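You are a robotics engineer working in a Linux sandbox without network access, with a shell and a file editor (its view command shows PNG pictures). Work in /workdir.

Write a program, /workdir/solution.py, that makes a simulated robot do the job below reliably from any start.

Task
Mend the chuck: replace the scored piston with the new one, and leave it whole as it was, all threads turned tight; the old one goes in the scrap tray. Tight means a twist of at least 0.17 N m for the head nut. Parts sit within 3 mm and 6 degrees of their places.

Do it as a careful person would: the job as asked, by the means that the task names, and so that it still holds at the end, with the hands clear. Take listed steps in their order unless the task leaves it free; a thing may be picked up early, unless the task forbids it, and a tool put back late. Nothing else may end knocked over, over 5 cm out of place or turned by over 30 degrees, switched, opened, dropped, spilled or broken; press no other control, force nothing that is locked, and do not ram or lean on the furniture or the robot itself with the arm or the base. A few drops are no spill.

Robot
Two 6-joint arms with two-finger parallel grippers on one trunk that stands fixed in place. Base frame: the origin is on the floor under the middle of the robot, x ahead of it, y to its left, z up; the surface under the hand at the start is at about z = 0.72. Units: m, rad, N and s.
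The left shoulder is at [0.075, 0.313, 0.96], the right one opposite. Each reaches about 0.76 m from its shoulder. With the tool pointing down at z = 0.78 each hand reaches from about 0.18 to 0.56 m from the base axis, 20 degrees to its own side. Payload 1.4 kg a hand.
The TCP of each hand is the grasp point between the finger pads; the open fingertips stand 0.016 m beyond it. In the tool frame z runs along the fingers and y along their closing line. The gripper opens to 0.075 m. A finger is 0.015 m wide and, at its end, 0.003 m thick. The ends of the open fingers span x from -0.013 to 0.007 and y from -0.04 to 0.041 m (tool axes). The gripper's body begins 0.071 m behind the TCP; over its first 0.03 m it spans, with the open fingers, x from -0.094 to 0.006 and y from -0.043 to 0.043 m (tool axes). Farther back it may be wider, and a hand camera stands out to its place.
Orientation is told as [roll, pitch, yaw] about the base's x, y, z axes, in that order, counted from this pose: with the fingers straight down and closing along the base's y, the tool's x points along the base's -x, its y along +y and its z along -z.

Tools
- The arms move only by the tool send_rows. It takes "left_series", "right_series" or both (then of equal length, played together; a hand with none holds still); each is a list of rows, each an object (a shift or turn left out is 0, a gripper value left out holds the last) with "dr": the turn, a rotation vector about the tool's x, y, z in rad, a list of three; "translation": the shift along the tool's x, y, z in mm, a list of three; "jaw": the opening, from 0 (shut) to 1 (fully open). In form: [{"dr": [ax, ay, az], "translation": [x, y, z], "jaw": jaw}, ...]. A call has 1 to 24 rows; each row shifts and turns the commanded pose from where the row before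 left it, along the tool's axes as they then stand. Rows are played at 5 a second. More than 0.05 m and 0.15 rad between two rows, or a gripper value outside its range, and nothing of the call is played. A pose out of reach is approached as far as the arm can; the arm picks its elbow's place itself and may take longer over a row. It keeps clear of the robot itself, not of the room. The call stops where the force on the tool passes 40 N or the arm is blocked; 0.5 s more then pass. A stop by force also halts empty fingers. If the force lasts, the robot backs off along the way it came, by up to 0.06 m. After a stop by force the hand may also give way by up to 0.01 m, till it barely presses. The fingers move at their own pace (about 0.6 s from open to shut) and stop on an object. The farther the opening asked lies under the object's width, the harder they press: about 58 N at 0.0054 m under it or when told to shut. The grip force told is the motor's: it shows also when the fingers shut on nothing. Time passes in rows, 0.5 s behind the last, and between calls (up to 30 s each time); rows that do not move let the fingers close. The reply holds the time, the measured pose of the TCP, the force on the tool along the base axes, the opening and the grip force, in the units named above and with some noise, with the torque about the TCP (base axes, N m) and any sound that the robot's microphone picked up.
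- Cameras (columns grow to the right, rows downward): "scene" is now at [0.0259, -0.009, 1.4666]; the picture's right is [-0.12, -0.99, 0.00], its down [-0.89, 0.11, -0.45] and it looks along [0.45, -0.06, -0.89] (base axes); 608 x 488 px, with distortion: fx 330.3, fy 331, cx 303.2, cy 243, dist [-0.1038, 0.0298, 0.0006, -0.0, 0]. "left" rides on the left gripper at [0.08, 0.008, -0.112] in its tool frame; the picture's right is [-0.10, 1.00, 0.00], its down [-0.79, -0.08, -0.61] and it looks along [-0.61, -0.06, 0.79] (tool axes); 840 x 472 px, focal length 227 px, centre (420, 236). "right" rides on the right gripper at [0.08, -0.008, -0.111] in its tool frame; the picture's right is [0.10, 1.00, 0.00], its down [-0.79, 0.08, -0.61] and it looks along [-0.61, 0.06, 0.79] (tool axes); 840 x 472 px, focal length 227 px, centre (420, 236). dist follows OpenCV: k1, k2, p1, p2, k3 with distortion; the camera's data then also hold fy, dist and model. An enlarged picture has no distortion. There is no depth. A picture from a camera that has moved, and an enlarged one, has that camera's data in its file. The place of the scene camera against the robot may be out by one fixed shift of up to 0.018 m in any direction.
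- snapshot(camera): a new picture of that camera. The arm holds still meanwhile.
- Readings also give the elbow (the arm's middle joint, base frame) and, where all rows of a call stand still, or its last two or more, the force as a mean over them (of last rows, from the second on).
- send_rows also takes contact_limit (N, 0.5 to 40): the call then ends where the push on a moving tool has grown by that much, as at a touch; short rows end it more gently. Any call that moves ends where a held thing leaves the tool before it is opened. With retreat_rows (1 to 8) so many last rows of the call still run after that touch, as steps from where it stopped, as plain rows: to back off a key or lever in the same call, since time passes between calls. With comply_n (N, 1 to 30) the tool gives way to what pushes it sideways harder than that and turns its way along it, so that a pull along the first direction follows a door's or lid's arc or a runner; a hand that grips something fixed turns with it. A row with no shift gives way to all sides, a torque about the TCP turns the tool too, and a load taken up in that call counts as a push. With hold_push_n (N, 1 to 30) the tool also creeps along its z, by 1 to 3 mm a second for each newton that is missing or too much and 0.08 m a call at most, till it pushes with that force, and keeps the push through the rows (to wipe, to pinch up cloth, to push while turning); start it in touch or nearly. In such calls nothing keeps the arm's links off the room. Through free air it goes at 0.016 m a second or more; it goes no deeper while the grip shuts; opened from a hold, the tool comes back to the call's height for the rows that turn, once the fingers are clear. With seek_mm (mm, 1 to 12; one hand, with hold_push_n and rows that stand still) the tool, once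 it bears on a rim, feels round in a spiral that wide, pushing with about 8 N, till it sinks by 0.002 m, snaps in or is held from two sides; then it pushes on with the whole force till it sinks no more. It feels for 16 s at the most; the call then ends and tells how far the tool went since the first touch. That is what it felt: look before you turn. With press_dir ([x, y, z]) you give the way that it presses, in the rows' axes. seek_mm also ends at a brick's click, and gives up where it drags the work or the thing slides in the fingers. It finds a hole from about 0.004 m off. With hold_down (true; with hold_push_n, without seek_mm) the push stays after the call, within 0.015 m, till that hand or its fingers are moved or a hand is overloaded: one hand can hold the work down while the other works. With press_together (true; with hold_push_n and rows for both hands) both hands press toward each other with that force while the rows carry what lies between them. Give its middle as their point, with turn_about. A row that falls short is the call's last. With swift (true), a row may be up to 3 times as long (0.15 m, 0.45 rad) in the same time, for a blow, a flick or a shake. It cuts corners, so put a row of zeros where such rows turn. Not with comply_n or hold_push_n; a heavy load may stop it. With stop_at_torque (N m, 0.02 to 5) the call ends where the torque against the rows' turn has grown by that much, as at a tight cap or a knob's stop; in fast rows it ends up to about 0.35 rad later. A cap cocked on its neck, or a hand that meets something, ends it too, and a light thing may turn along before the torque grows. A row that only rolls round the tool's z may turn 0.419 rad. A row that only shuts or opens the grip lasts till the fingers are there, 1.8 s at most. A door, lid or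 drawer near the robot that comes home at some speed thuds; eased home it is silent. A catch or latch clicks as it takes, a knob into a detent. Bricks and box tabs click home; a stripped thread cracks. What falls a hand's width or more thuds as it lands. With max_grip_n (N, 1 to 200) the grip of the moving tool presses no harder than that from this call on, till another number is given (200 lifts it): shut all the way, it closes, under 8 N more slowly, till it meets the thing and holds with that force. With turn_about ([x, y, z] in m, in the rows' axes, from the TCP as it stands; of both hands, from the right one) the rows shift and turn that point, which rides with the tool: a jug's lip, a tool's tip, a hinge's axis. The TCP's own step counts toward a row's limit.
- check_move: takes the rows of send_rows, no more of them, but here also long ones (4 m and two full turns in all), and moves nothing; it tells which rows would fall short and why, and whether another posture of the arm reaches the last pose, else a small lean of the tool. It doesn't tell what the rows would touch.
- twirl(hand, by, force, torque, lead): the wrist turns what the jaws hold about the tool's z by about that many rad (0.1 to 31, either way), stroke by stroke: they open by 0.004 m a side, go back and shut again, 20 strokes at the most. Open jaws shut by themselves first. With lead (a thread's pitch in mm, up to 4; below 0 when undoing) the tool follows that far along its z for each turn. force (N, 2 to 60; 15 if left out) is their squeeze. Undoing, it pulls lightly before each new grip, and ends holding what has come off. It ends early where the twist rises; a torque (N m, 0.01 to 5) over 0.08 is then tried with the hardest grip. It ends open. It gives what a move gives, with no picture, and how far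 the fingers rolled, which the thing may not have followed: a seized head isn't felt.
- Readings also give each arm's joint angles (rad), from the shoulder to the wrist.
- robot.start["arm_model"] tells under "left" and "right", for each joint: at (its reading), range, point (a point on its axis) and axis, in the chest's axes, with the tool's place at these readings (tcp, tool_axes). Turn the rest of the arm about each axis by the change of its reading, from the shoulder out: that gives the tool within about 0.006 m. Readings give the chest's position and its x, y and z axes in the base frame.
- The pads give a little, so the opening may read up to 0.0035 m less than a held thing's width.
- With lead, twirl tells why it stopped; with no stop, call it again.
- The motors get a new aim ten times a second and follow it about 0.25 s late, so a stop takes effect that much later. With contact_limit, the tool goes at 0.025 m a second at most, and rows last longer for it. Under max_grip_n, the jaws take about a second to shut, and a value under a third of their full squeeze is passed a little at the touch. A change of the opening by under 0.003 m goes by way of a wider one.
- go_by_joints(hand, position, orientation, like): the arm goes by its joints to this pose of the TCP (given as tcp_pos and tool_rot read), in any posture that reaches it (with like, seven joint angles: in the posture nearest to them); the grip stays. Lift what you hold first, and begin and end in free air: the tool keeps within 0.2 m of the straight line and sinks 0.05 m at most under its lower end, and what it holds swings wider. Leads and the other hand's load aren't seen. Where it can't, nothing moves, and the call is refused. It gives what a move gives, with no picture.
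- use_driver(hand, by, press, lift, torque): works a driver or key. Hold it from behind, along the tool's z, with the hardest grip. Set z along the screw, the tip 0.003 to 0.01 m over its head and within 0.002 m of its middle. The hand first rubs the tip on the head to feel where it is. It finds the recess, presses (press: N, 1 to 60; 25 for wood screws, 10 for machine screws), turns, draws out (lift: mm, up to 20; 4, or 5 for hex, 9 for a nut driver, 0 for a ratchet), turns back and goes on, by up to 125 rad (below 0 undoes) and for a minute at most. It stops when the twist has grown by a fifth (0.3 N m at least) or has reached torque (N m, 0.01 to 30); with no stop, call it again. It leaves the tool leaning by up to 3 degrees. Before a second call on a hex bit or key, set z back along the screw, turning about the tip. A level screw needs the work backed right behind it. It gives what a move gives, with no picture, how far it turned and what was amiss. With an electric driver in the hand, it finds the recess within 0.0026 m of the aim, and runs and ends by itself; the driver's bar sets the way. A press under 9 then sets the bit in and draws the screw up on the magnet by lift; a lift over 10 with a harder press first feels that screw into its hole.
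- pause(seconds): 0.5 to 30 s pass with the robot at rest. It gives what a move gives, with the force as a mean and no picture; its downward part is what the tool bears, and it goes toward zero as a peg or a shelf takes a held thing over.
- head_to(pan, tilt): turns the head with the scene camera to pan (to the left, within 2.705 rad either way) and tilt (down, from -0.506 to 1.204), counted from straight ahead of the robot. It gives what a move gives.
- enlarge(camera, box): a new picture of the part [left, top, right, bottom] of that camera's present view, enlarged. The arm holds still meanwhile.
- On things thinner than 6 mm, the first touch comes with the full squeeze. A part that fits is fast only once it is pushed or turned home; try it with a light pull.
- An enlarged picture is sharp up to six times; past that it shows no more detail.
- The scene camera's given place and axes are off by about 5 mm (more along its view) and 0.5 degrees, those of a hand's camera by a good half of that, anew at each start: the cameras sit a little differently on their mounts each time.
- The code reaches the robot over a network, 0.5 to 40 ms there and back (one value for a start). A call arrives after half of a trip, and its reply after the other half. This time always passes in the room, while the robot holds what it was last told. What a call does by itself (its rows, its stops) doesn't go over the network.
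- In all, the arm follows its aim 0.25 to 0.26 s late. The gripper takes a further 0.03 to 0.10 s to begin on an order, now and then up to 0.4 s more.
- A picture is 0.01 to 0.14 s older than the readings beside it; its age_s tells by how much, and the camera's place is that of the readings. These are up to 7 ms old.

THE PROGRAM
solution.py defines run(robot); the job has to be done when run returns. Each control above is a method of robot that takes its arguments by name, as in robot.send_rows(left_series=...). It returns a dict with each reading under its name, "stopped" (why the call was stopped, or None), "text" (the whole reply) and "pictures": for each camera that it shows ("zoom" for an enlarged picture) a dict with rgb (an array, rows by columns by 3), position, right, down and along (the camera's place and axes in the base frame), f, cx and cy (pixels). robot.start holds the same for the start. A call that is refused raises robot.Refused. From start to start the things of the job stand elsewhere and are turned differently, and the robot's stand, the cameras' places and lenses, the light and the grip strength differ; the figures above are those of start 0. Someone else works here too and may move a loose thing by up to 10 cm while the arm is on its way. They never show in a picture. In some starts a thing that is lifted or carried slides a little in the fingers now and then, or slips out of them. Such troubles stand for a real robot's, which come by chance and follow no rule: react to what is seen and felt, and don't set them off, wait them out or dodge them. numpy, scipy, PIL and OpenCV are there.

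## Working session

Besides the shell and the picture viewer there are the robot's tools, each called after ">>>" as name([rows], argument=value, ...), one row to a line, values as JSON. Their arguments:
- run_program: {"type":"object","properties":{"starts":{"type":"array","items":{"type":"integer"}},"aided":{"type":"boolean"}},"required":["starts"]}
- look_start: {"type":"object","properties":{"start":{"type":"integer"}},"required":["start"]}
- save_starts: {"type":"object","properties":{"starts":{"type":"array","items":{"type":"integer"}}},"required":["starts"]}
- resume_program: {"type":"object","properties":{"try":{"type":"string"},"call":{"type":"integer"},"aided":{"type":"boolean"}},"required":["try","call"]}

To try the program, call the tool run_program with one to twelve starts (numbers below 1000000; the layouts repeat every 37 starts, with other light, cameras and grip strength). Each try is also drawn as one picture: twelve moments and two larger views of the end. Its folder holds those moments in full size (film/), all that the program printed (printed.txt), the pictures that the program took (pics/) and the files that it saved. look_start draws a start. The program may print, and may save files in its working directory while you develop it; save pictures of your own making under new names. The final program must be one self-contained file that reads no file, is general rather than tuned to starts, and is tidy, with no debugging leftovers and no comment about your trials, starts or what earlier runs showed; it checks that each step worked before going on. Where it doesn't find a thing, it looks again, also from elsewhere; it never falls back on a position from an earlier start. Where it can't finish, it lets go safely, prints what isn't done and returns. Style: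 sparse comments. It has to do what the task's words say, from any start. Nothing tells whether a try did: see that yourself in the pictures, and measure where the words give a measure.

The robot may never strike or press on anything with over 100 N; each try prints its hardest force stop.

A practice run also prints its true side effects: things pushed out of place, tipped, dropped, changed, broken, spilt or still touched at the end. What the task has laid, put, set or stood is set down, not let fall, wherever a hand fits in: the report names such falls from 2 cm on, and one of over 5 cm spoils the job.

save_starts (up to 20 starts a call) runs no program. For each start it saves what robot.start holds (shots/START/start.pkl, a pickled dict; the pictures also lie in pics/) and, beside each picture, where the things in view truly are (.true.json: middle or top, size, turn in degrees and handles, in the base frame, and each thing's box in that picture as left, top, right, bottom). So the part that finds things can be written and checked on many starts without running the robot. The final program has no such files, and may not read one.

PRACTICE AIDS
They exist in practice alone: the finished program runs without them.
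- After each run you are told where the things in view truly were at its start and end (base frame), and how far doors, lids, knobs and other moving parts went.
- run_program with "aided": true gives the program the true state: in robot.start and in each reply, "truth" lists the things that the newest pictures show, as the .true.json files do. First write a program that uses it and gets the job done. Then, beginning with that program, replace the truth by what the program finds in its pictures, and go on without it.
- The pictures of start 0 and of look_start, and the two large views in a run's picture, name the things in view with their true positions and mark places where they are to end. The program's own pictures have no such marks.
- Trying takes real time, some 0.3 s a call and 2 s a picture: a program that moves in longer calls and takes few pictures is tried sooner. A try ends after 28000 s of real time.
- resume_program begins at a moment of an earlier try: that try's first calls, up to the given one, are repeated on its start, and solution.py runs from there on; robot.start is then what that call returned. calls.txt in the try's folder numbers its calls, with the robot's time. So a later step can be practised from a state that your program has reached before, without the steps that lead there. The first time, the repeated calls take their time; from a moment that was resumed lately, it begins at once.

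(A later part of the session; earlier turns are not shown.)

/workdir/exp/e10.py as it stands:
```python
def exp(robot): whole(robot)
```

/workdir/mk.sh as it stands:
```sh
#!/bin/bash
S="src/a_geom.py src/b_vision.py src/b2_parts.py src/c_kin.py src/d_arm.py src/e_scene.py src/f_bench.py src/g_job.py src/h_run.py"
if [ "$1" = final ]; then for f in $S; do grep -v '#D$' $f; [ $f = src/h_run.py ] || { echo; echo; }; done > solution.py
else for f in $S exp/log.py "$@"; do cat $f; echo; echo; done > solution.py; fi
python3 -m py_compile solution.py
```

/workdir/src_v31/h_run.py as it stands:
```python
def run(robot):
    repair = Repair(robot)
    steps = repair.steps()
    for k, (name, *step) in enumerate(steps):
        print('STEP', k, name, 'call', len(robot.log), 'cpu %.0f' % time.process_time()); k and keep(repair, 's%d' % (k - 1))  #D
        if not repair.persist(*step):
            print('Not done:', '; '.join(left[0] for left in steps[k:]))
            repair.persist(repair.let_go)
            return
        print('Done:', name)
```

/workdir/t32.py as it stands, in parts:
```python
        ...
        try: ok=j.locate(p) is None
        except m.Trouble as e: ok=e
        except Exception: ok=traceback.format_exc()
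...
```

```bash
cd /workdir && ./mk.sh exp/e10.py && cat t30.py && sed -i 's/except m.Trouble as e: ok=e/except m.Trouble as e: ok=str(e)+" @ "+" ".join(f.name for f in traceback.extract_tb(e.__traceback__)[2:])/; s/(.GRAB.,.LAY.,/("DRAG","GRAB","LAY",/' t32.py && python3 t32.py 024_start0 > /tmp/o.txt; awk '/^==/{p=($0!~/True/)} p' /tmp/o.txt | cut -c1-170
```

```text
from mock import *
import traceback
def setup(run):
    t=Tape(run); spy=m.Spy(t); j=m.Repair(spy)
    old=m.again(spy,run+'/s0')[0]; spy.log=[]
    for a in j.arms: a.take(t.tape[1][3]); a.aim=a.read; a.parked=True
    for n in('survey','bare','blocked'): setattr(j,n,getattr(old,n))
    if j.blocked.min()>=0: fr=cv2.morphologyEx((j.blocked<=0).astype(np.uint8),cv2.MORPH_CLOSE,np.ones((5,5),np.uint8))>0; j.blocked=inset(~fr)-inset(fr) # signed
    for a,b in zip([j.chuck,j.scrap,j.stock,*j.parts],[old.chuck,old.scrap,old.stock,*old.parts]): a.T=b.T
    j.arm=j.arms[old.arms.index(old.arm)]; j.keep_place(j.gasket); j.keep_place(j.head)
    spy.r=Mock(j,t.tape[1][3])
    for n in('fix','see','see_held','see_on_chuck'): setattr(j,n,lambda *a:True)
    for a in j.arms: a.find_mount=lambda:True
    return j
if __name__=='__main__':
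    j=setup('017_start3')
    try:
        with contextlib.redirect_stdout(io.StringIO()):
            for s in j.steps()[1:3]: s[1](*s[2:])
    except m.Trouble: 
        traceback.print_exc(); a=j.arm; print(np.degrees(a.q), a.T, a.part.T, a.part.in_hand)
== head nut (0, 90) [-82.76 112.65   0.  ] the head nut does not come to stand @  cpu 63 t 102
     FOUND 71 head nut [543.52 266.1  732.5 ] 89.99999999999999
     GRAB head nut cost 13.5 left 25.0 z axis [ 0.21 -0.33 -0.92] y axis [-0.02  0.94 -0.34] lay 12
     GRAB head nut cost 12.5 left 25.0 z axis [ 0.21 -0.33 -0.92] y axis [-0.02  0.94 -0.34] lay 12
     LAY head nut 12 cpu 20
     FOUND 87 head nut [496.26 312.03 732.5 ] 90.00000000001
     GRAB head nut cost 9.9 left 25.0 z axis [ 0.  0. -1.] y axis [0.01 1.   0.  ] lay 12
     GRAB head nut cost 9.8 left 25.0 z axis [ 0.  0. -1.] y axis [0.01 1.   0.  ] lay 12
     LAY head nut 12 cpu 31
     FOUND 102 head nut [496.1  312.02 732.5 ] 90.00000000006052
     GRAB head nut cost 9.8 left 25.0 z axis [ 0. -0. -1.] y axis [ 0.01  1.   -0.  ] lay 12
     GRAB head nut cost 9.8 left 25.0 z axis [ 0. -0. -1.] y axis [ 0.01  1.   -0.  ] lay 12
     LAY head nut 12 cpu 42
     FOUND 117 head nut [496.12 312.02 732.5 ] 90.0000000001772
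     GRAB head nut cost 9.8 left 25.0 z axis [ 0. -0. -1.] y axis [0.01 1.   0.  ] lay 12
     GRAB head nut cost 9.8 left 25.0 z axis [ 0. -0. -1.] y axis [0.01 1.   0.  ] lay 12
     LAY head nut 12 cpu 55
     FOUND 132 head nut [496.13 312.02 732.5 ] 90.00000000024917
     GRAB head nut cost 9.8 left 25.0 z axis [ 0. -0. -1.] y axis [ 0.01  1.   -0.  ] lay 12
     GRAB head nut cost 9.8 left 25.0 z axis [ 0. -0. -1.] y axis [ 0.01  1.   -0.  ] lay 12
     LAY head nut 12 cpu 68
     FOUND 147 head nut [496.13 312.02 732.5 ] 90.00000000019813
     GRAB head nut cost 9.8 left 25.0 z axis [ 0. -0. -1.] y axis [ 0.01  1.   -0.  ] lay 12
     GRAB head nut cost 9.8 left 25.0 z axis [ 0. -0. -1.] y axis [ 0.01  1.   -0.  ] lay 12
== new piston (0, 90) [-101.24   -4.25    0.  ] the new piston does not come to stand @  cpu 121 t 102
     FOUND 266 new piston [426.72 285.24 732.05] 89.99999999999999
     GRAB new piston cost 14.1 left 10.0 z axis [ 0.27 -0.45 -0.85] y axis [ 0.36  0.87 -0.34] lay 12
     GRAB new piston cost 13.3 left 10.0 z axis [ 0.27 -0.45 -0.85] y axis [ 0.36  0.87 -0.34] lay 12
     LAY new piston 12 cpu 112
     FOUND 282 new piston [496.42 312.04 732.05] 89.99999999999737
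     GRAB new piston cost 10.8 left 10.0 z axis [ 0. -0. -1.] y axis [ 0.01  1.   -0.  ] lay 12
     GRAB new piston cost 10.6 left 10.0 z axis [ 0. -0. -1.] y axis [ 0.01  1.   -0.  ] lay 12
     LAY new piston 12 cpu 137
     FOUND 297 new piston [496.08 312.03 732.05] 89.99999999865095
     GRAB new piston cost 10.6 left 10.0 z axis [ 0.  0. -1.] y axis [0.01 1.   0.  ] lay 12
     GRAB new piston cost 10.6 left 10.0 z axis [ 0.  0. -1.] y axis [0.01 1.   0.  ] lay 12
     LAY new piston 12 cpu 163
     FOUND 312 new piston [496.11 312.02 732.05] 89.99999999964362
     GRAB new piston cost 10.6 left 10.0 z axis [ 0. -0. -1.] y axis [ 0.01  1.   -0.  ] lay 12
     GRAB new piston cost 10.6 left 10.0 z axis [ 0. -0. -1.] y axis [ 0.01  1.   -0.  ] lay 12
     LAY new piston 12 cpu 186
     FOUND 327 new piston [496.12 312.02 732.05] 89.99999999976843
     GRAB new piston cost 10.6 left 10.0 z axis [ 0. -0. -1.] y axis [ 0.01  1.   -0.  ] lay 12
     GRAB new piston cost 10.6 left 10.0 z axis [ 0. -0. -1.] y axis [ 0.01  1.   -0.  ] lay 12
     LAY new piston 12 cpu 209
     FOUND 342 new piston [496.13 312.02 732.05] 89.99999999974307
     GRAB new piston cost 10.6 left 10.0 z axis [ 0. -0. -1.] y axis [0.01 1.   0.  ] lay 12
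     GRAB new piston cost 10.6 left 10.0 z axis [ 0. -0. -1.] y axis [0.01 1.   0.  ] lay 12
== jaw head (-90, 0) [ 91.17 -42.1    0.  ] the left hand does not reach its goal @ lay_down set_down go line posture cpu 48 t 29
     FOUND 388 jaw head [387.79  93.05 742.  ] 89.99999999999999
     GRAB jaw head cost 1.8 left 26 z axis [-0. -0. -1.] y axis [ 0.3   0.95 -0.  ] lay 5
     GRAB jaw head cost 0.6 left 26 z axis [-0. -0. -1.] y axis [ 0.3   0.95 -0.  ] lay 5
     LAY jaw head 5 cpu 257
```

```bash
cd /workdir && cat mk.sh && wc -l src/*.py && cat src/g_job.py
```

```text
#!/bin/bash
S="src/a_geom.py src/b_vision.py src/b2_parts.py src/c_kin.py src/d_arm.py src/e_scene.py src/f_bench.py src/g_job.py src/h_run.py"
if [ "$1" = final ]; then for f in $S; do grep -v '#D$' $f; [ $f = src/h_run.py ] || { echo; echo; }; done > solution.py
else for f in $S exp/log.py "$@"; do cat $f; echo; echo; done > solution.py; fi
python3 -m py_compile solution.py
   107 src/a_geom.py
    78 src/b2_parts.py
   287 src/b_vision.py
    54 src/c_kin.py
   271 src/d_arm.py
   129 src/e_scene.py
   402 src/f_bench.py
   732 src/g_job.py
    10 src/h_run.py
  2070 total
# ---------------------------------------------------------------- moving things about

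def grip_of(part, lean, yaw=0.0):
    """The part's pose in the axes of a tool that holds it."""
    return inv(hand(UP * part.grip, yaw, lean))


class Hands(Bench):
    """Picks, carries and sets down parts, clear of everything else."""
    STAND = np.array([180.0, 915.0])

    def other(self, arm):
        return self.arms[arm is self.arms[0]]

    def holder(self, part):
        return next((arm for arm in self.arms if arm.part is part), None)

    def clash(self, points, things):
        """How far these points would reach into the margin round a thing, the robot's stand or unknown ground."""
        depths = [thing.depth_of(points).max() + 8 for thing in things]
        depths.append((self.STAND - points[:, ::2]).min(1).max())
        depths.append(np.minimum(lookup(self.blocked, points), TABLE + 280 - points[:, 2]).max())
        return max(0.0, *depths)

    def crowding(self, arm, q):
        """How far in this posture the wrist comes too near to unknown ground, or the robot to itself."""
        tool, joints, _ = arm.chain.frames(q)
        wrist, points = joints[3:], apply(tool, HAND)
        itself = max(155 - norm(wrist - self.other(arm).rest[:3, 3]).min(), 100 - norm(points - joints[1]).min(),
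                     (self.STAND - points[:, ::2]).min(1).max() - 7)
        return max(0.0, 3 * itself, *np.minimum(lookup(self.blocked, wrist) + 60, TABLE + 280 - wrist[:, 2]))

    def above(self, arm, T, rise):
        """The pose that much higher, or as high as the arm has room to go."""
        q = arm.joints_for(T)
        most = np.inf if q is None else self.crowding(arm, q) + 25
        for height in np.arange(rise, 0, -6):
            q = arm.joints_for(raised(T, height))
            if q is not None and arm.chain.room(q) > DEG and self.crowding(arm, q) < most:
                return raised(T, height)
        return T

    def travel(self, arm, goal, jaw=None):
        """Go up, across and down to a pose, no higher than the things in the way ask for."""
        load = apply(arm.part.in_hand, arm.part.hull[::3]) if arm.part else np.zeros((0, 3))
        shape = np.vstack([HAND + SPREAD * max(arm.width, jaw or 0), load])
        things, pace, best = self.things(arm.part), 13 if arm.part else 30, None
        short = norm(gap(goal, arm.T)[:2]) < 20
        for level in TABLE + np.array([0] * int(short) + [60, 90, 120, 132, 150, 180, 230, 280]):
            ends = [self.above(arm, T, level - apply(T, shape)[:, 2].min()) for T in (arm.T, goal)]
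            up, down = arm.line([ends[0]], 20), arm.line([goal], 15, start=ends[1])
            across = arm.arc(up[-1], down[0], pace)
            swept = [(q, apply(arm.true_pose(q), shape)) for q in np.linspace(across[0], across[-1], len(across) * pace // 13)]
            depth = sum(max(self.clash(points, things), TABLE + 14 - points[:, 2].min()) + self.crowding(arm, q) / 3 for q, points in swept)
            if best is None or depth < best[0] - 5:
                best = depth, up + across[1:] + down[1:]
            if best[0] < 5:
                break
        print('  travel', arm.side, goal[:3, 3].round(), 'level', level, 'clash', round(best[0]), len(best[1]))  #D
        arm.parked = False
        mishap(self, arm, eased(best[1]))  #D
        arm.steer(eased(best[1]), jaw=jaw)
        arm.settle(goal, 10)

    def park(self, arm):
        if not arm.parked:
            up = arm.line([self.above(arm, arm.T, TABLE + 190 - arm.T[2, 3])], 25)
            arm.steer(eased(up + arm.arc(up[-1], arm.joints_for(arm.rest))[1:]))
            if not arm.part:
                arm.jaws(OPEN, max_grip_n=200)
            arm.parked = True

    def park_both(self):
        for arm in self.arms:
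            self.park(arm)

    def view_of(self, arm, place, height, turn, lean):
        """A pose from which the hand sees a place, if it has one: farther back, higher or less turned where it must be."""
        bearing = arm.bearing(place)
        for most, higher, back in product((1, 0.5), (0, 70, 140), range(20, 400, 20)):
            tip = np.r_[place[:2] - back * np.array([np.cos(bearing), np.sin(bearing)]), TABLE + height + higher]
            tip[0] = max(tip[0], self.STAND[0] + 80)
            view = hand(tip, bearing + turn * DEG * min(most, 60 / back), (lean + min(back / 10, 20)) * DEG)
            if self.clash(apply(view, HAND + SPREAD * OPEN), self.things(arm.part)) < 12 and self.strain(arm, view) < 0.7:
                return view
        return None

    def face(self, arm, place, *view):
        """Go to a view of a place; tells whether the camera finds the chuck from there."""
        goal = self.view_of(arm, place, *view)
        if goal is not None:
            self.travel(arm, goal, jaw=OPEN)
        return goal is not None and self.fix(arm)

    def wake(self, arm):
        """Clear the way for an arm and, the first time, find where its camera and its hand truly are."""
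        self.park(self.other(arm))
        if arm.sighted:
            return
        reach = norm(GRID - arm.chain.points[0][:2])
        plain = inset(self.bare & ~self.shadow(self.things(), 0)) * (reach < 470) * (GRID[..., 0] > 350)
        for at in peaks(plain, 80, 4):
            yaw = arm.bearing(np.r_[at, 0])
            self.travel(arm, hand((*(at - 70 * np.array([np.cos(yaw), np.sin(yaw)])), TABLE + 150), yaw))
            if arm.find_mount():
                break
        views = ((175, 0, 10), (150, 45, 0), (150, -45, 0), (140, 0, 32), (140, 80, 10), (160, -20, 20))
        if sum(self.face(arm, self.chuck.T[:3, 3], *view) for view in views) < 3:
            raise Trouble(f"the {arm.side} hand's camera does not find the chuck")
        arm.sighted = True

    def strain(self, arm, *poses):
        """A cost for how near, at these poses, the joints come to their ends and the arm to what is round it."""
        cost, q = 0.0, None
        for T in poses:
            q = arm.joints_for(T, q)
            if q is None:
                return np.inf
            room, crowding = arm.chain.room(q) / DEG, self.crowding(arm, q)
            cost = max(cost, max(0, 8 - room) ** 2 / 6 + crowding ** 2 / 15 if room > 1 and crowding < 45 else np.inf)
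        return cost

    def stance(self, arm, part, T, in_hand):
        """What it costs to hold a part at this pose, and for a round part that stands the turn of that pose which costs least."""
        on_chuck = self.chuck.covers(T[:3, 3])
        top = max(apply(t.T, t.corners())[:, 2].max() for t in self.stack() if t is not part)
        rise = top + 10 - T[2, 3] if on_chuck else 45
        things = self.things(part, *(self.stack() if on_chuck else ()))
        beside = [thing for thing in things if not thing.covers(T[:3, 3])]
        bearing, best = arm.bearing(T[:3, 3]), (np.inf, None)
        yaws = sorted(range(-100, 101, 20), key=abs) if part.round and tilt_of(T) < 3 * DEG else []
        for turned in [upright(T[:3, 3], bearing + yaw * DEG) for yaw in yaws] or [T]:
            tool = turned @ inv(in_hand)
            cost = abs(wrap(heading(tool) - bearing))
            if cost < best[0]:
                cost += self.clash(apply(tool, HAND + SPREAD * (part.span + 16)), beside) / 2
            if cost < best[0]:
                cost += self.strain(arm, raised(tool, rise), tool) if scrapes(tool, part.span + 16, things) < 5 else np.inf
            if cost < best[0]:
                best = cost, turned
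        return best

    def plan(self, arm, part, *poses, leans=None):
        """The cost of the best grip with which an arm gets a part to all of these poses, and that grip."""
        best = (np.inf, None)
        for k, lean in enumerate(leans or part.leans):
            for yaw in (0,) if part.round else (0, np.pi):
                if k < best[0]:
                    grip = grip_of(part, lean, yaw)
                    best = cheapest([best, (k + sum(self.stance(arm, part, T, grip)[0] for T in poses), grip)])
        return best

    def tool_at(self, arm, part, T, in_hand):
        """The pose of a tool that holds a part at this place."""
        T = None if in_hand is None else self.stance(arm, part, T, in_hand)[1]
        if T is None:
            raise Trouble(f'the {arm.side} hand cannot hold the {part.name} there')
        return T @ inv(in_hand)

    def free_spot(self, part, near, arms, cost, patience=np.inf):
        """The pose on bare table, close to a point and to these arms, that suits a cost best."""
        free = self.bare.copy()
        for thing in self.things(part) + [place for owner, place in self.kept.items() if owner is not part]:
            free &= thing.depth_of(np.dstack([GRID, np.full(free.shape, thing.T[2, 3] + 1)])) < 0
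        room, edge = inset(free), inset(self.bare)
        reach = np.max([norm(GRID - arm.chain.points[0][:2]) for arm in arms], 0)
        outline = np.array([(x, y, 0) for x in np.linspace(part.low[0], part.high[0], 5) for y in (part.low[1], 0, part.high[1])])
        spots = []
        for at in GRID[::4, ::4][((room > 35) & (reach < 600))[::4, ::4]]:
            for turn in turns(1 if part.round else 8, 2 * np.pi):
                T = upright((*at, TABLE), yaw_of(self.chuck.T)) @ turn
                clear = lookup(room, apply(T, outline)).min()
                if clear > 22:
                    risk = max(0, 40 - clear) / 8 + max(0, (130 if part.round else 80) - lookup(edge, apply(T, outline)).min()) / 20
                    stretch = max(0, (lookup(reach, at) - 440) / 9 if part.round else (lookup(reach, at) - 400) / 15)
                    spots.append((norm(at - near[:2]) / 40 + risk + stretch, T))
        best, tried = (np.inf, None), 0
        for base, T in sorted(spots, key=lambda spot: spot[0]):
            if base + 1.5 < best[0] and tried < patience:
                best = cheapest([best, (base + cost(T), T)])
                tried += best[1] is not None
        if best[1] is None:
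            raise Trouble(f'there is no free place for the {part.name}')
        print('  spot', part.name, apply(inv(self.chuck.T), best[1][:3, 3]), round(best[0], 1))  #D
        return best[1]

    def clamp(self, arm, part, force=200):
        arm.jaws(0, max_grip_n=force)
        if not part.fills(arm):
            show(arm, 'MISSED')  #D
            raise part.lost('is not between the fingers')

    def hold(self, arm, part, in_hand):
        arm.part, part.seated, part.in_hand = part, False, in_hand.copy()
        part.in_hand[1, 3] -= apply(in_hand, UP * part.waist)[1]
        if part.round:
            part.in_hand = part.in_hand @ upright((0, 0, 0), np.arctan2(-in_hand[1, 0], in_hand[1, 1]))

    def release(self, arm):
        part = arm.give_up()
        arm.go(arm.T)
        arm.jaws(part.span + 14)

    def pick(self, arm, part, grip):
        """Take a loose part from where it stands."""
        self.wake(arm)
        hover = part.high[2] - part.grip + 18
        for _ in range(4):
            tool = self.tool_at(arm, part, part.T, grip)
            self.travel(arm, raised(tool, hover), jaw=part.width + 20)
            self.fix(arm)
            if not (self.see(arm, part, 20) or self.see(arm, part, 110)):
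                raise part.lost('is not where it was')
            if norm(gap(part.T, tool @ grip)[:2]) < 6:
                break
        if part.round:
            part.T = upright(part.T[:3, 3], yaw_of(tool @ grip))
        tool = part.T @ inv(grip)
        if scrapes(raised(tool, 4), part.width + 30, self.things(part)):
            arm.jaws(part.width + 8)
        arm.settle(raised(tool, hover - 12), 1.5)
        arm.settle(raised(tool, max(0, 4 - part.grip)), 0.8, pace=6)
        if part.grip < 4:
            arm.go(raised(tool, -2), pace=2)
        self.clamp(arm, part)
        self.hold(arm, part, inv(arm.T) @ part.T)
        arm.go(raised(arm.T, 20), pace=6)
        self.see_held(arm)

    def set_down(self, arm, T):
        """Lower the held part until the table or a tray bears it, and let go."""
        part = arm.part
        self.travel(arm, raised(self.tool_at(arm, part, T, part.in_hand), 20))
        self.see_held(arm)
        self.fix(arm)
        tool = (upright(T[:3, 3], yaw_of(arm.T @ part.in_hand)) if part.round and tilt_of(T) < 3 * DEG else T) @ inv(part.in_hand)
        arm.settle(raised(tool, 10), 2, tries=2)
        for depth in range(5, 26, 5):
            arm.go(raised(tool, -depth), pace=3)
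            show(arm, 'put %.1f' % (arm.T[2, 3] - tool[2, 3]))  #D
            if arm.T[2, 3] > tool[2, 3] - depth + 3:
                break
        if arm.T[2, 3] > tool[2, 3] + 10:
            self.bare &= norm(GRID - T[:2, 3]) > 20
            raise Trouble(f'something is in the way of the {part.name}')
        self.release(arm)
        arm.go(backed(arm.T, part.high[2] - part.grip + 18), pace=8)

    def put(self, arm, T):
        part = arm.part
        self.set_down(arm, T)
        part.lies_at(upright(self.floor_at(part.T[:3, 3]), yaw_of(part.T)))
        if not self.see(arm, part, 15):
            raise part.lost('does not stand where it was put')

    def bring(self, part, goal, arms, leans=None):
        """Get a part into the fingers of one of these arms, with a grip that suits its goal; by way of the table if need be."""
        def to_goal(arm, *poses):
            return self.plan(arm, part, *poses, goal, leans=leans)

        taker = min(arms, key=lambda arm: to_goal(arm)[0])
        giver, limit = self.holder(part), to_goal(taker)[0] + 5
        if limit == np.inf:
            raise Trouble(f'no hand gets the {part.name} to its place')
        if giver in arms and self.stance(giver, part, goal, part.in_hand)[0] < limit:
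            return giver
        if not giver:
            giver = min(self.arms, key=lambda arm: self.plan(arm, part, part.T)[0])
            cost, grip, arm = cheapest((*to_goal(arm, part.T), arm) for arm in arms)
            print('BRING', part.name, cost, limit, arm.side)  #D
            if cost < limit + self.plan(giver, part, part.T)[0]:
                self.pick(arm, part, grip)
                return arm
            self.pick(giver, part, self.plan(giver, part, part.T)[1])
        between_us = (giver.chain.points[0] + taker.chain.points[0]) / 2 + (280, 0, 0)
        self.put(giver, self.free_spot(part, between_us, (giver, taker),
                                       lambda T: self.stance(giver, part, T, part.in_hand)[0] + to_goal(taker, T)[0] - limit + 5))
< truncated lines 294-436 >
...part.best_lay(part.in_hand, part.span)[0], 'cpu %.0f' % time.process_time())  #D
        self.set_down(arm, best_turn(self.free_spot(part, arm.T[:3, 3], [arm], cost, 15))[1])
        part.forget()

    def is_handy(self, part):
        """Whether a loose part stands where a hand can pick it as usual."""
        place = part.T[:3, 3]
        if tilt_of(part.T) > 3 * DEG or abs(place[2] - self.floor_at(place)[2]) > 6 or self.chuck.covers(place, part.high[1] + 8):
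            return False
        part.lies_at(upright(self.floor_at(place), yaw_of(part.T)))
        part.span = part.width
        return any(self.plan(arm, part, part.T)[0] < 20 for arm in self.arms)

    def locate(self, part):
        """See to it that a part is on the chuck, in the usual grip, or stands handy."""
        for _ in range(6):
            if part.astray and self.holder(part):
                self.lay_down(self.holder(part))
            if part.T is None:
                self.search(part)
                print('FOUND', len(self.robot.log), part.name, apply(part.T, part.middle), tilt_of(part.T) / DEG); truth(self.robot, part.name.split()[-1])  #D
            part.astray = not (part.seated or self.holder(part) or self.is_handy(part))
            if not part.astray:
                part.span = part.width
                return
            self.grab(part)
        raise Trouble(f'the {part.name} does not come to stand')

    def locate_scrap(self):
        if self.scrap.T is None:
            self.park_both()
            if not self.find_tray(self.scrap, self.surveys()):
                raise Trouble('the scrap tray is not in sight')


# ---------------------------------------------------------------- the repair

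class Repair(Rescue):
    PITCH, THREAD = 1.0, 6.1 * 2 * np.pi
    # Well over the 0.17 N m asked for, as the wrist's own drag shows in the reading.
    TWIST, DRAG = 0.42, (0.1, 0.15)

    def lift_off(self, part):
        """Draw a part up off the chuck; in stages, as fingers that lose it would shut on the piston's stem."""
        arm = self.arm
        grip = self.plan(arm, part, part.T)[1]
        tool, rise = self.tool_at(arm, part, part.T, grip), TABLE + self.chuck.high[2] + 9 - part.T[2, 3]
        self.travel(arm, raised(tool, rise - part.grip), jaw=part.width + 14)
        self.fix(arm)
        arm.settle(raised(tool, rise - part.grip - 5), 1.5)
        arm.settle(raised(tool, 5), 1.5)
        self.fix(arm)
        arm.settle(raised(tool, -1.0 * (part is self.gasket)), 0.7)
        self.clamp(arm, part)
        self.hold(arm, part, inv(arm.T) @ tool @ grip)
        stages = [raised(arm.T, min(height, rise)) for height in (12, 24, rise)]
        for stage in stages:
            arm.go(stage, pace=4)
        arm.settle(stages[-1], 5)
        self.see_held(arm)

    def aside(self, part, cost):
        middle = self.chuck.T[:3, 3]
        return self.free_spot(part, middle + 0.12 * (self.arm.chain.points[0] - middle), [self.arm], cost)

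    def keep_place(self, part):
        """Keep a place on the table free for a large part, before the small ones take the room."""
        grip, place = self.plan(self.arm, part, part.T)[1], Thing(part.name, part.solids)
        place.T = self.aside(part, lambda T: self.stance(self.arm, part, T, grip)[0])
        self.kept[part] = place

    def height(self, seat):
        """How far the held part is above its seat."""
        return (self.arm.T @ self.arm.part.in_hand)[2, 3] - seat[2, 3]

    def line_up(self, seat, attempt):
        """The tool's pose for seating the held part, which is brought just over where it engages; later attempts feel round that place."""
        arm, part = self.arm, self.arm.part
        if attempt == 0:
            self.travel(arm, raised(seat, part.entry + 14) @ inv(part.in_hand))
            self.see_held(arm)
        arm.settle(raised(seat, part.entry + 5) @ inv(part.in_hand), 1.2)
        self.see_held(arm)
        self.fix(arm)
        seat = pose(0.7 * np.sqrt(max(0, attempt - 1)) * np.array([np.cos(2.4 * attempt), np.sin(2.4 * attempt), 0])) @ seat
        seat = bias(self, seat, attempt)  #D
        arm.settle(raised(seat, part.entry + 2) @ inv(part.in_hand), 0.45)
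        print('  lined up', len(self.robot.log), gap(arm.T @ part.in_hand, seat) / U)  #D
        return seat @ inv(part.in_hand)

    def feel_round(self, tool):
        """Circle ever wider while the part bears lightly on the rim."""
        self.arm.go(*[pose(k / 4 * np.array([np.cos(0.8 * k), np.sin(0.8 * k), 0])) @ tool for k in range(1, 24)], tool)

    def insert(self, part):
        """Lower the held part on to the chuck and press it home."""
        arm = self.arm
        seat = self.tool_at(arm, part, self.seat_of(part), part.in_hand) @ part.in_hand
        for attempt in range(10):
            tool = self.line_up(seat, attempt)
            arm.go(raised(tool, part.entry - 9), pace=2)
            show(arm, 'entered %.1f' % (self.height(seat) - part.entry))  #D
            if self.height(seat) > part.entry - 5:
                self.feel_round(raised(tool, part.entry - 8))
                show(arm, 'felt %.1f' % (self.height(seat) - part.entry))  #D
            if self.height(seat) > part.entry - 4:
                continue
            arm.go(raised(tool, -2), pace=4)
            arm.go(arm.T, arm.T, arm.T, push=5)
            show(arm, 'pressed %.1f' % self.height(seat))  #D
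            if self.height(seat) < 1.8:
                break
        else:
            raise Trouble(f'the {part.name} does not go on to its seat')
        self.release(arm)
        part.T, part.seated = self.seat_of(part), True
        arm.go(raised(arm.T, self.chuck.high[2] + 10 - part.seat[2] - part.grip), pace=8)

    def sweep(self, nut):
        """The lean of the hand, and its first and last yaw, for the longest stroke round a stud."""
        stud, best = self.seat_of(nut)[:3, 3], (0.5, None)
        for lean in nut.leans:
            first = None
            for yaw in self.arm.bearing(stud) + np.radians(range(-126, 127, 6)):
                if self.arm.room(hand(stud + UP * 32, yaw, lean), hand(stud + UP * 8, yaw, lean)) < 5.5 * DEG:
                    first = None
                    continue
                first = yaw if first is None else first
                if yaw - first - 1.5 * lean > best[0]:
                    best = yaw - first - 1.5 * lean, (lean, first, yaw)
        if best[1] is None:
            raise Trouble('a stud is out of reach')
        print('SWEEP', np.degrees(best[1]))  #D
        return best[1]

    def turn(self, start, stud, angle, heights, **options):
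        """Swing the hand from a pose round the stud, rising by these heights on the way."""
        t = np.linspace(0, 1, int(abs(angle) / 0.37) + 2)[1:]
        rise = np.interp(t, np.linspace(0, 1, len(heights)), heights)
        poses = [upright(stud + UP * h, angle * k) @ pose(-stud) @ start for k, h in zip(t, rise)]
        self.arm.go(*poses, spin=0.41, swift=True, **options)

    def take_hold(self, nut, yaw, lean, force=200, look=False):
        """Shut the fingers on a nut that is on its stud, with the hand at this yaw."""
        arm, stud = self.arm, self.seat_of(nut)[:3, 3]
        tool = hand(stud + UP * 11, yaw, lean)
        if norm(apply(arm.T, UP * TIP) - stud) < 25:
            arm.jaws(44, max_grip_n=200)
            now = arm.bearing(stud) + wrap(heading(arm.T) - arm.bearing(stud))
            self.turn(hand(stud + UP * 11, now, lean), stud, yaw - now, (7, 7, 7, 7, 0))
        else:
            self.travel(arm, raised(tool, 21), jaw=44)
            look = True
        if look:
            self.fix(arm)
        arm.settle(tool, 1.0)
        self.clamp(arm, nut, force)
        return tool

    def unscrew(self, nut):
        """Undo a nut under a light pull, stroke by stroke, until it comes off in the fingers."""
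        arm, stud = self.arm, self.seat_of(nut)[:3, 3]
        lean, first, last = self.sweep(nut)
        for _ in np.arange(0, 2 * self.THREAD, last - first):
            tool = self.take_hold(nut, first, lean)
            level, in_hand = arm.T[2, 3], inv(arm.T) @ upright(stud + UP * 6, first)
            self.turn(tool, stud, last - first, (0, 10, 10, 10))
            print('  undone %.2f rise %.1f' % (_ / 2 / np.pi, arm.T[2, 3] - level))  #D
            if arm.T[2, 3] - level > 4:
                arm.go(hand(stud + UP * 30, last, lean))
            if arm.T[2, 3] - level > 12:
                self.hold(arm, nut, in_hand)
                self.see_held(arm)
                return
        raise Trouble('a nut does not come off')

    def start_thread(self, nut):
        """Put a nut on its stud and turn it until it stands a pull."""
        arm, stud = self.arm, self.seat_of(nut)[:3, 3]
        lean, first, last = self.sweep(nut)
        self.bring(nut, self.seat_of(nut), [arm], [lean])
        seat = upright(stud, last)
        for attempt in range(10):
            tool = self.line_up(seat, attempt)
            arm.go(raised(tool, nut.entry - 5), pace=2)
            arm.go(arm.T, arm.T, push=4)
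            show(arm, 'on stud %.1f' % self.height(seat))  #D
            self.turn(raised(tool, self.height(seat)), stud, first - last, (0, -1), push=4)
            level = self.height(seat)
            show(arm, 'started %.1f' % level)  #D
            arm.go(raised(arm.T, 9), pace=3)
            show(arm, 'pulled %.1f' % (self.height(seat) - level)); truth(self.robot, 'nut')  #D
            if self.height(seat) - level < 4:
                self.release(arm)
                nut.T, nut.seated, nut.wound = raised(seat, 3), True, last - first
                return
            self.turn(arm.T, stud, last - first, (3, 3))
        raise Trouble('a nut does not catch its thread')

    def twist(self, stud, drag):
        """Turn a gripped nut on by small steps; tells the twist that it bore, beyond the wrist's own drag."""
        arm, twists, most = self.arm, [0.0], 0.0
        while most < self.TWIST and len(twists) <= (32 if most > 0.08 else 10):
            arm.play([upright(stud, -2 * DEG) @ pose(-stud) @ arm.aim], rest=2)
            twists.append(arm.moment[2] - drag)
            most = max(most, np.median(twists[-3:]))
        print('  TWIST', len(self.robot.log), round(drag, 2), np.round(twists, 2), gap(arm.aim, arm.read)[5] / DEG)  #D
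        arm.go(arm.T)
        return most

    def tighten(self, nut):
        """Run a nut down in a grip that slips once it is snug, then twist it tight in the hardest grip."""
        arm, stud = self.arm, self.seat_of(nut)[:3, 3]
        lean, first, last = self.sweep(nut)
        drags = [self.DRAG[1]]
        for _ in np.arange(0, 2 * self.THREAD, last - first):
            if nut.wound > self.THREAD + 1:
                nut.T = self.seat_of(nut)
                self.take_hold(nut, (first + last) / 2 + 0.5, lean, look=True)
                if self.twist(stud, np.clip(np.median(drags), *self.DRAG)) > 0.75 * self.TWIST:
                    arm.jaws(44)
                    arm.go(raised(arm.T, 20))
                    return
            tool = self.take_hold(nut, last, lean, 12)
            nut.wound += last - first
            self.turn(tool, stud, first - last, (0, 0))
            drags.append(arm.moment[2])
        raise Trouble('a nut does not come tight')

    def look_round(self):
        self.park_both()
        self.find_chuck()
        self.arm = min(self.arms, key=lambda arm: norm(arm.chain.points[0] - self.chuck.T[:3, 3]))
        self.find_tray(self.stock, [self.survey])
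        self.locate_scrap()
        self.find_standing(self.new)
        self.map_table()
        self.keep_place(self.gasket)
        self.keep_place(self.head)

    def take_off(self, part):
        self.locate(part)
        if part.seated:
            self.wake(self.arm)
            (self.unscrew if part in self.nuts else self.lift_off)(part)
        if self.holder(part):
            self.put(self.arm, self.aside(part, lambda T: self.stance(self.arm, part, T, part.in_hand)[0]))
        self.kept.pop(part, None)

    def scrap_piston(self, part):
        self.locate_scrap()
        self.locate(part)
        if part.seated:
            self.wake(self.arm)
            self.lift_off(part)
        arm = self.bring(part, raised(self.scrap.T, 4), self.arms)
        self.travel(arm, raised(self.tool_at(arm, part, raised(self.scrap.T, 4), part.in_hand), 45))
        if not (self.see(arm, self.scrap, 24) or self.see(arm, self.scrap, 110)):
            raise self.scrap.lost('is not where it was')
        self.put(arm, raised(self.scrap.T, 4))

    def put_on(self, part):
        self.locate(part)
        if part in self.nuts:
            if not part.seated:
                self.start_thread(part)
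            self.tighten(part)
        else:
            if part.seated and not self.is_home(part):
                self.lift_off(part)
            if not part.seated:
                self.bring(part, self.seat_of(part), [self.arm])
                self.insert(part)
        self.fix(self.arm)
        if not (self.see_on_chuck(self.arm, part) and self.is_home(part)):
            raise part.lost('does not sit in its place')

    def regroup(self):
        """After a step has failed, ease the hands and open the empty ones."""
        for arm in self.arms:
            if not arm.parked:
                arm.play(between(arm.aim, arm.read, 10, 0.1), rest=3)
                if not arm.part and arm.squeeze > 3:
                    arm.jaws(arm.width + 16, max_grip_n=200)

    def persist(self, step, *parts):
        """Try a step until it works; tells whether it did."""
        for attempt in range(6):
            try:
                if attempt or step == self.let_go:
                    self.regroup()
                step(*parts)
                return True
            except (Trouble, self.robot.Refused) as trouble:
                print(f'Trouble: {trouble}.')
                print('TROUBLE', len(self.robot.log)); truth(self.robot, '')  #D
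        return False

    def steps(self):
        return [('find the things', self.look_round),
                *[(f'take off the {part.name}', self.take_off, part) for part in (*self.nuts, self.head, self.bush, self.gasket)],
                ('scrap the scored piston', self.scrap_piston, self.old),
                *[(f'fit the {part.name}', self.put_on, part) for part in (self.new, self.gasket, self.bush, self.head, *self.nuts[::-1])],
                ('clear the hands', self.park_both)]

    def let_go(self):
        """Leave what is held on the chuck if it is engaged there, else on the table, and clear the hands."""
        for arm in self.arms:
            if arm.part and norm(gap(arm.part.T, self.seat_of(arm.part))[:3]) < arm.part.entry - 2:
                self.release(arm)
            elif arm.part:
                self.lay_down(arm)
        self.park_both()
```

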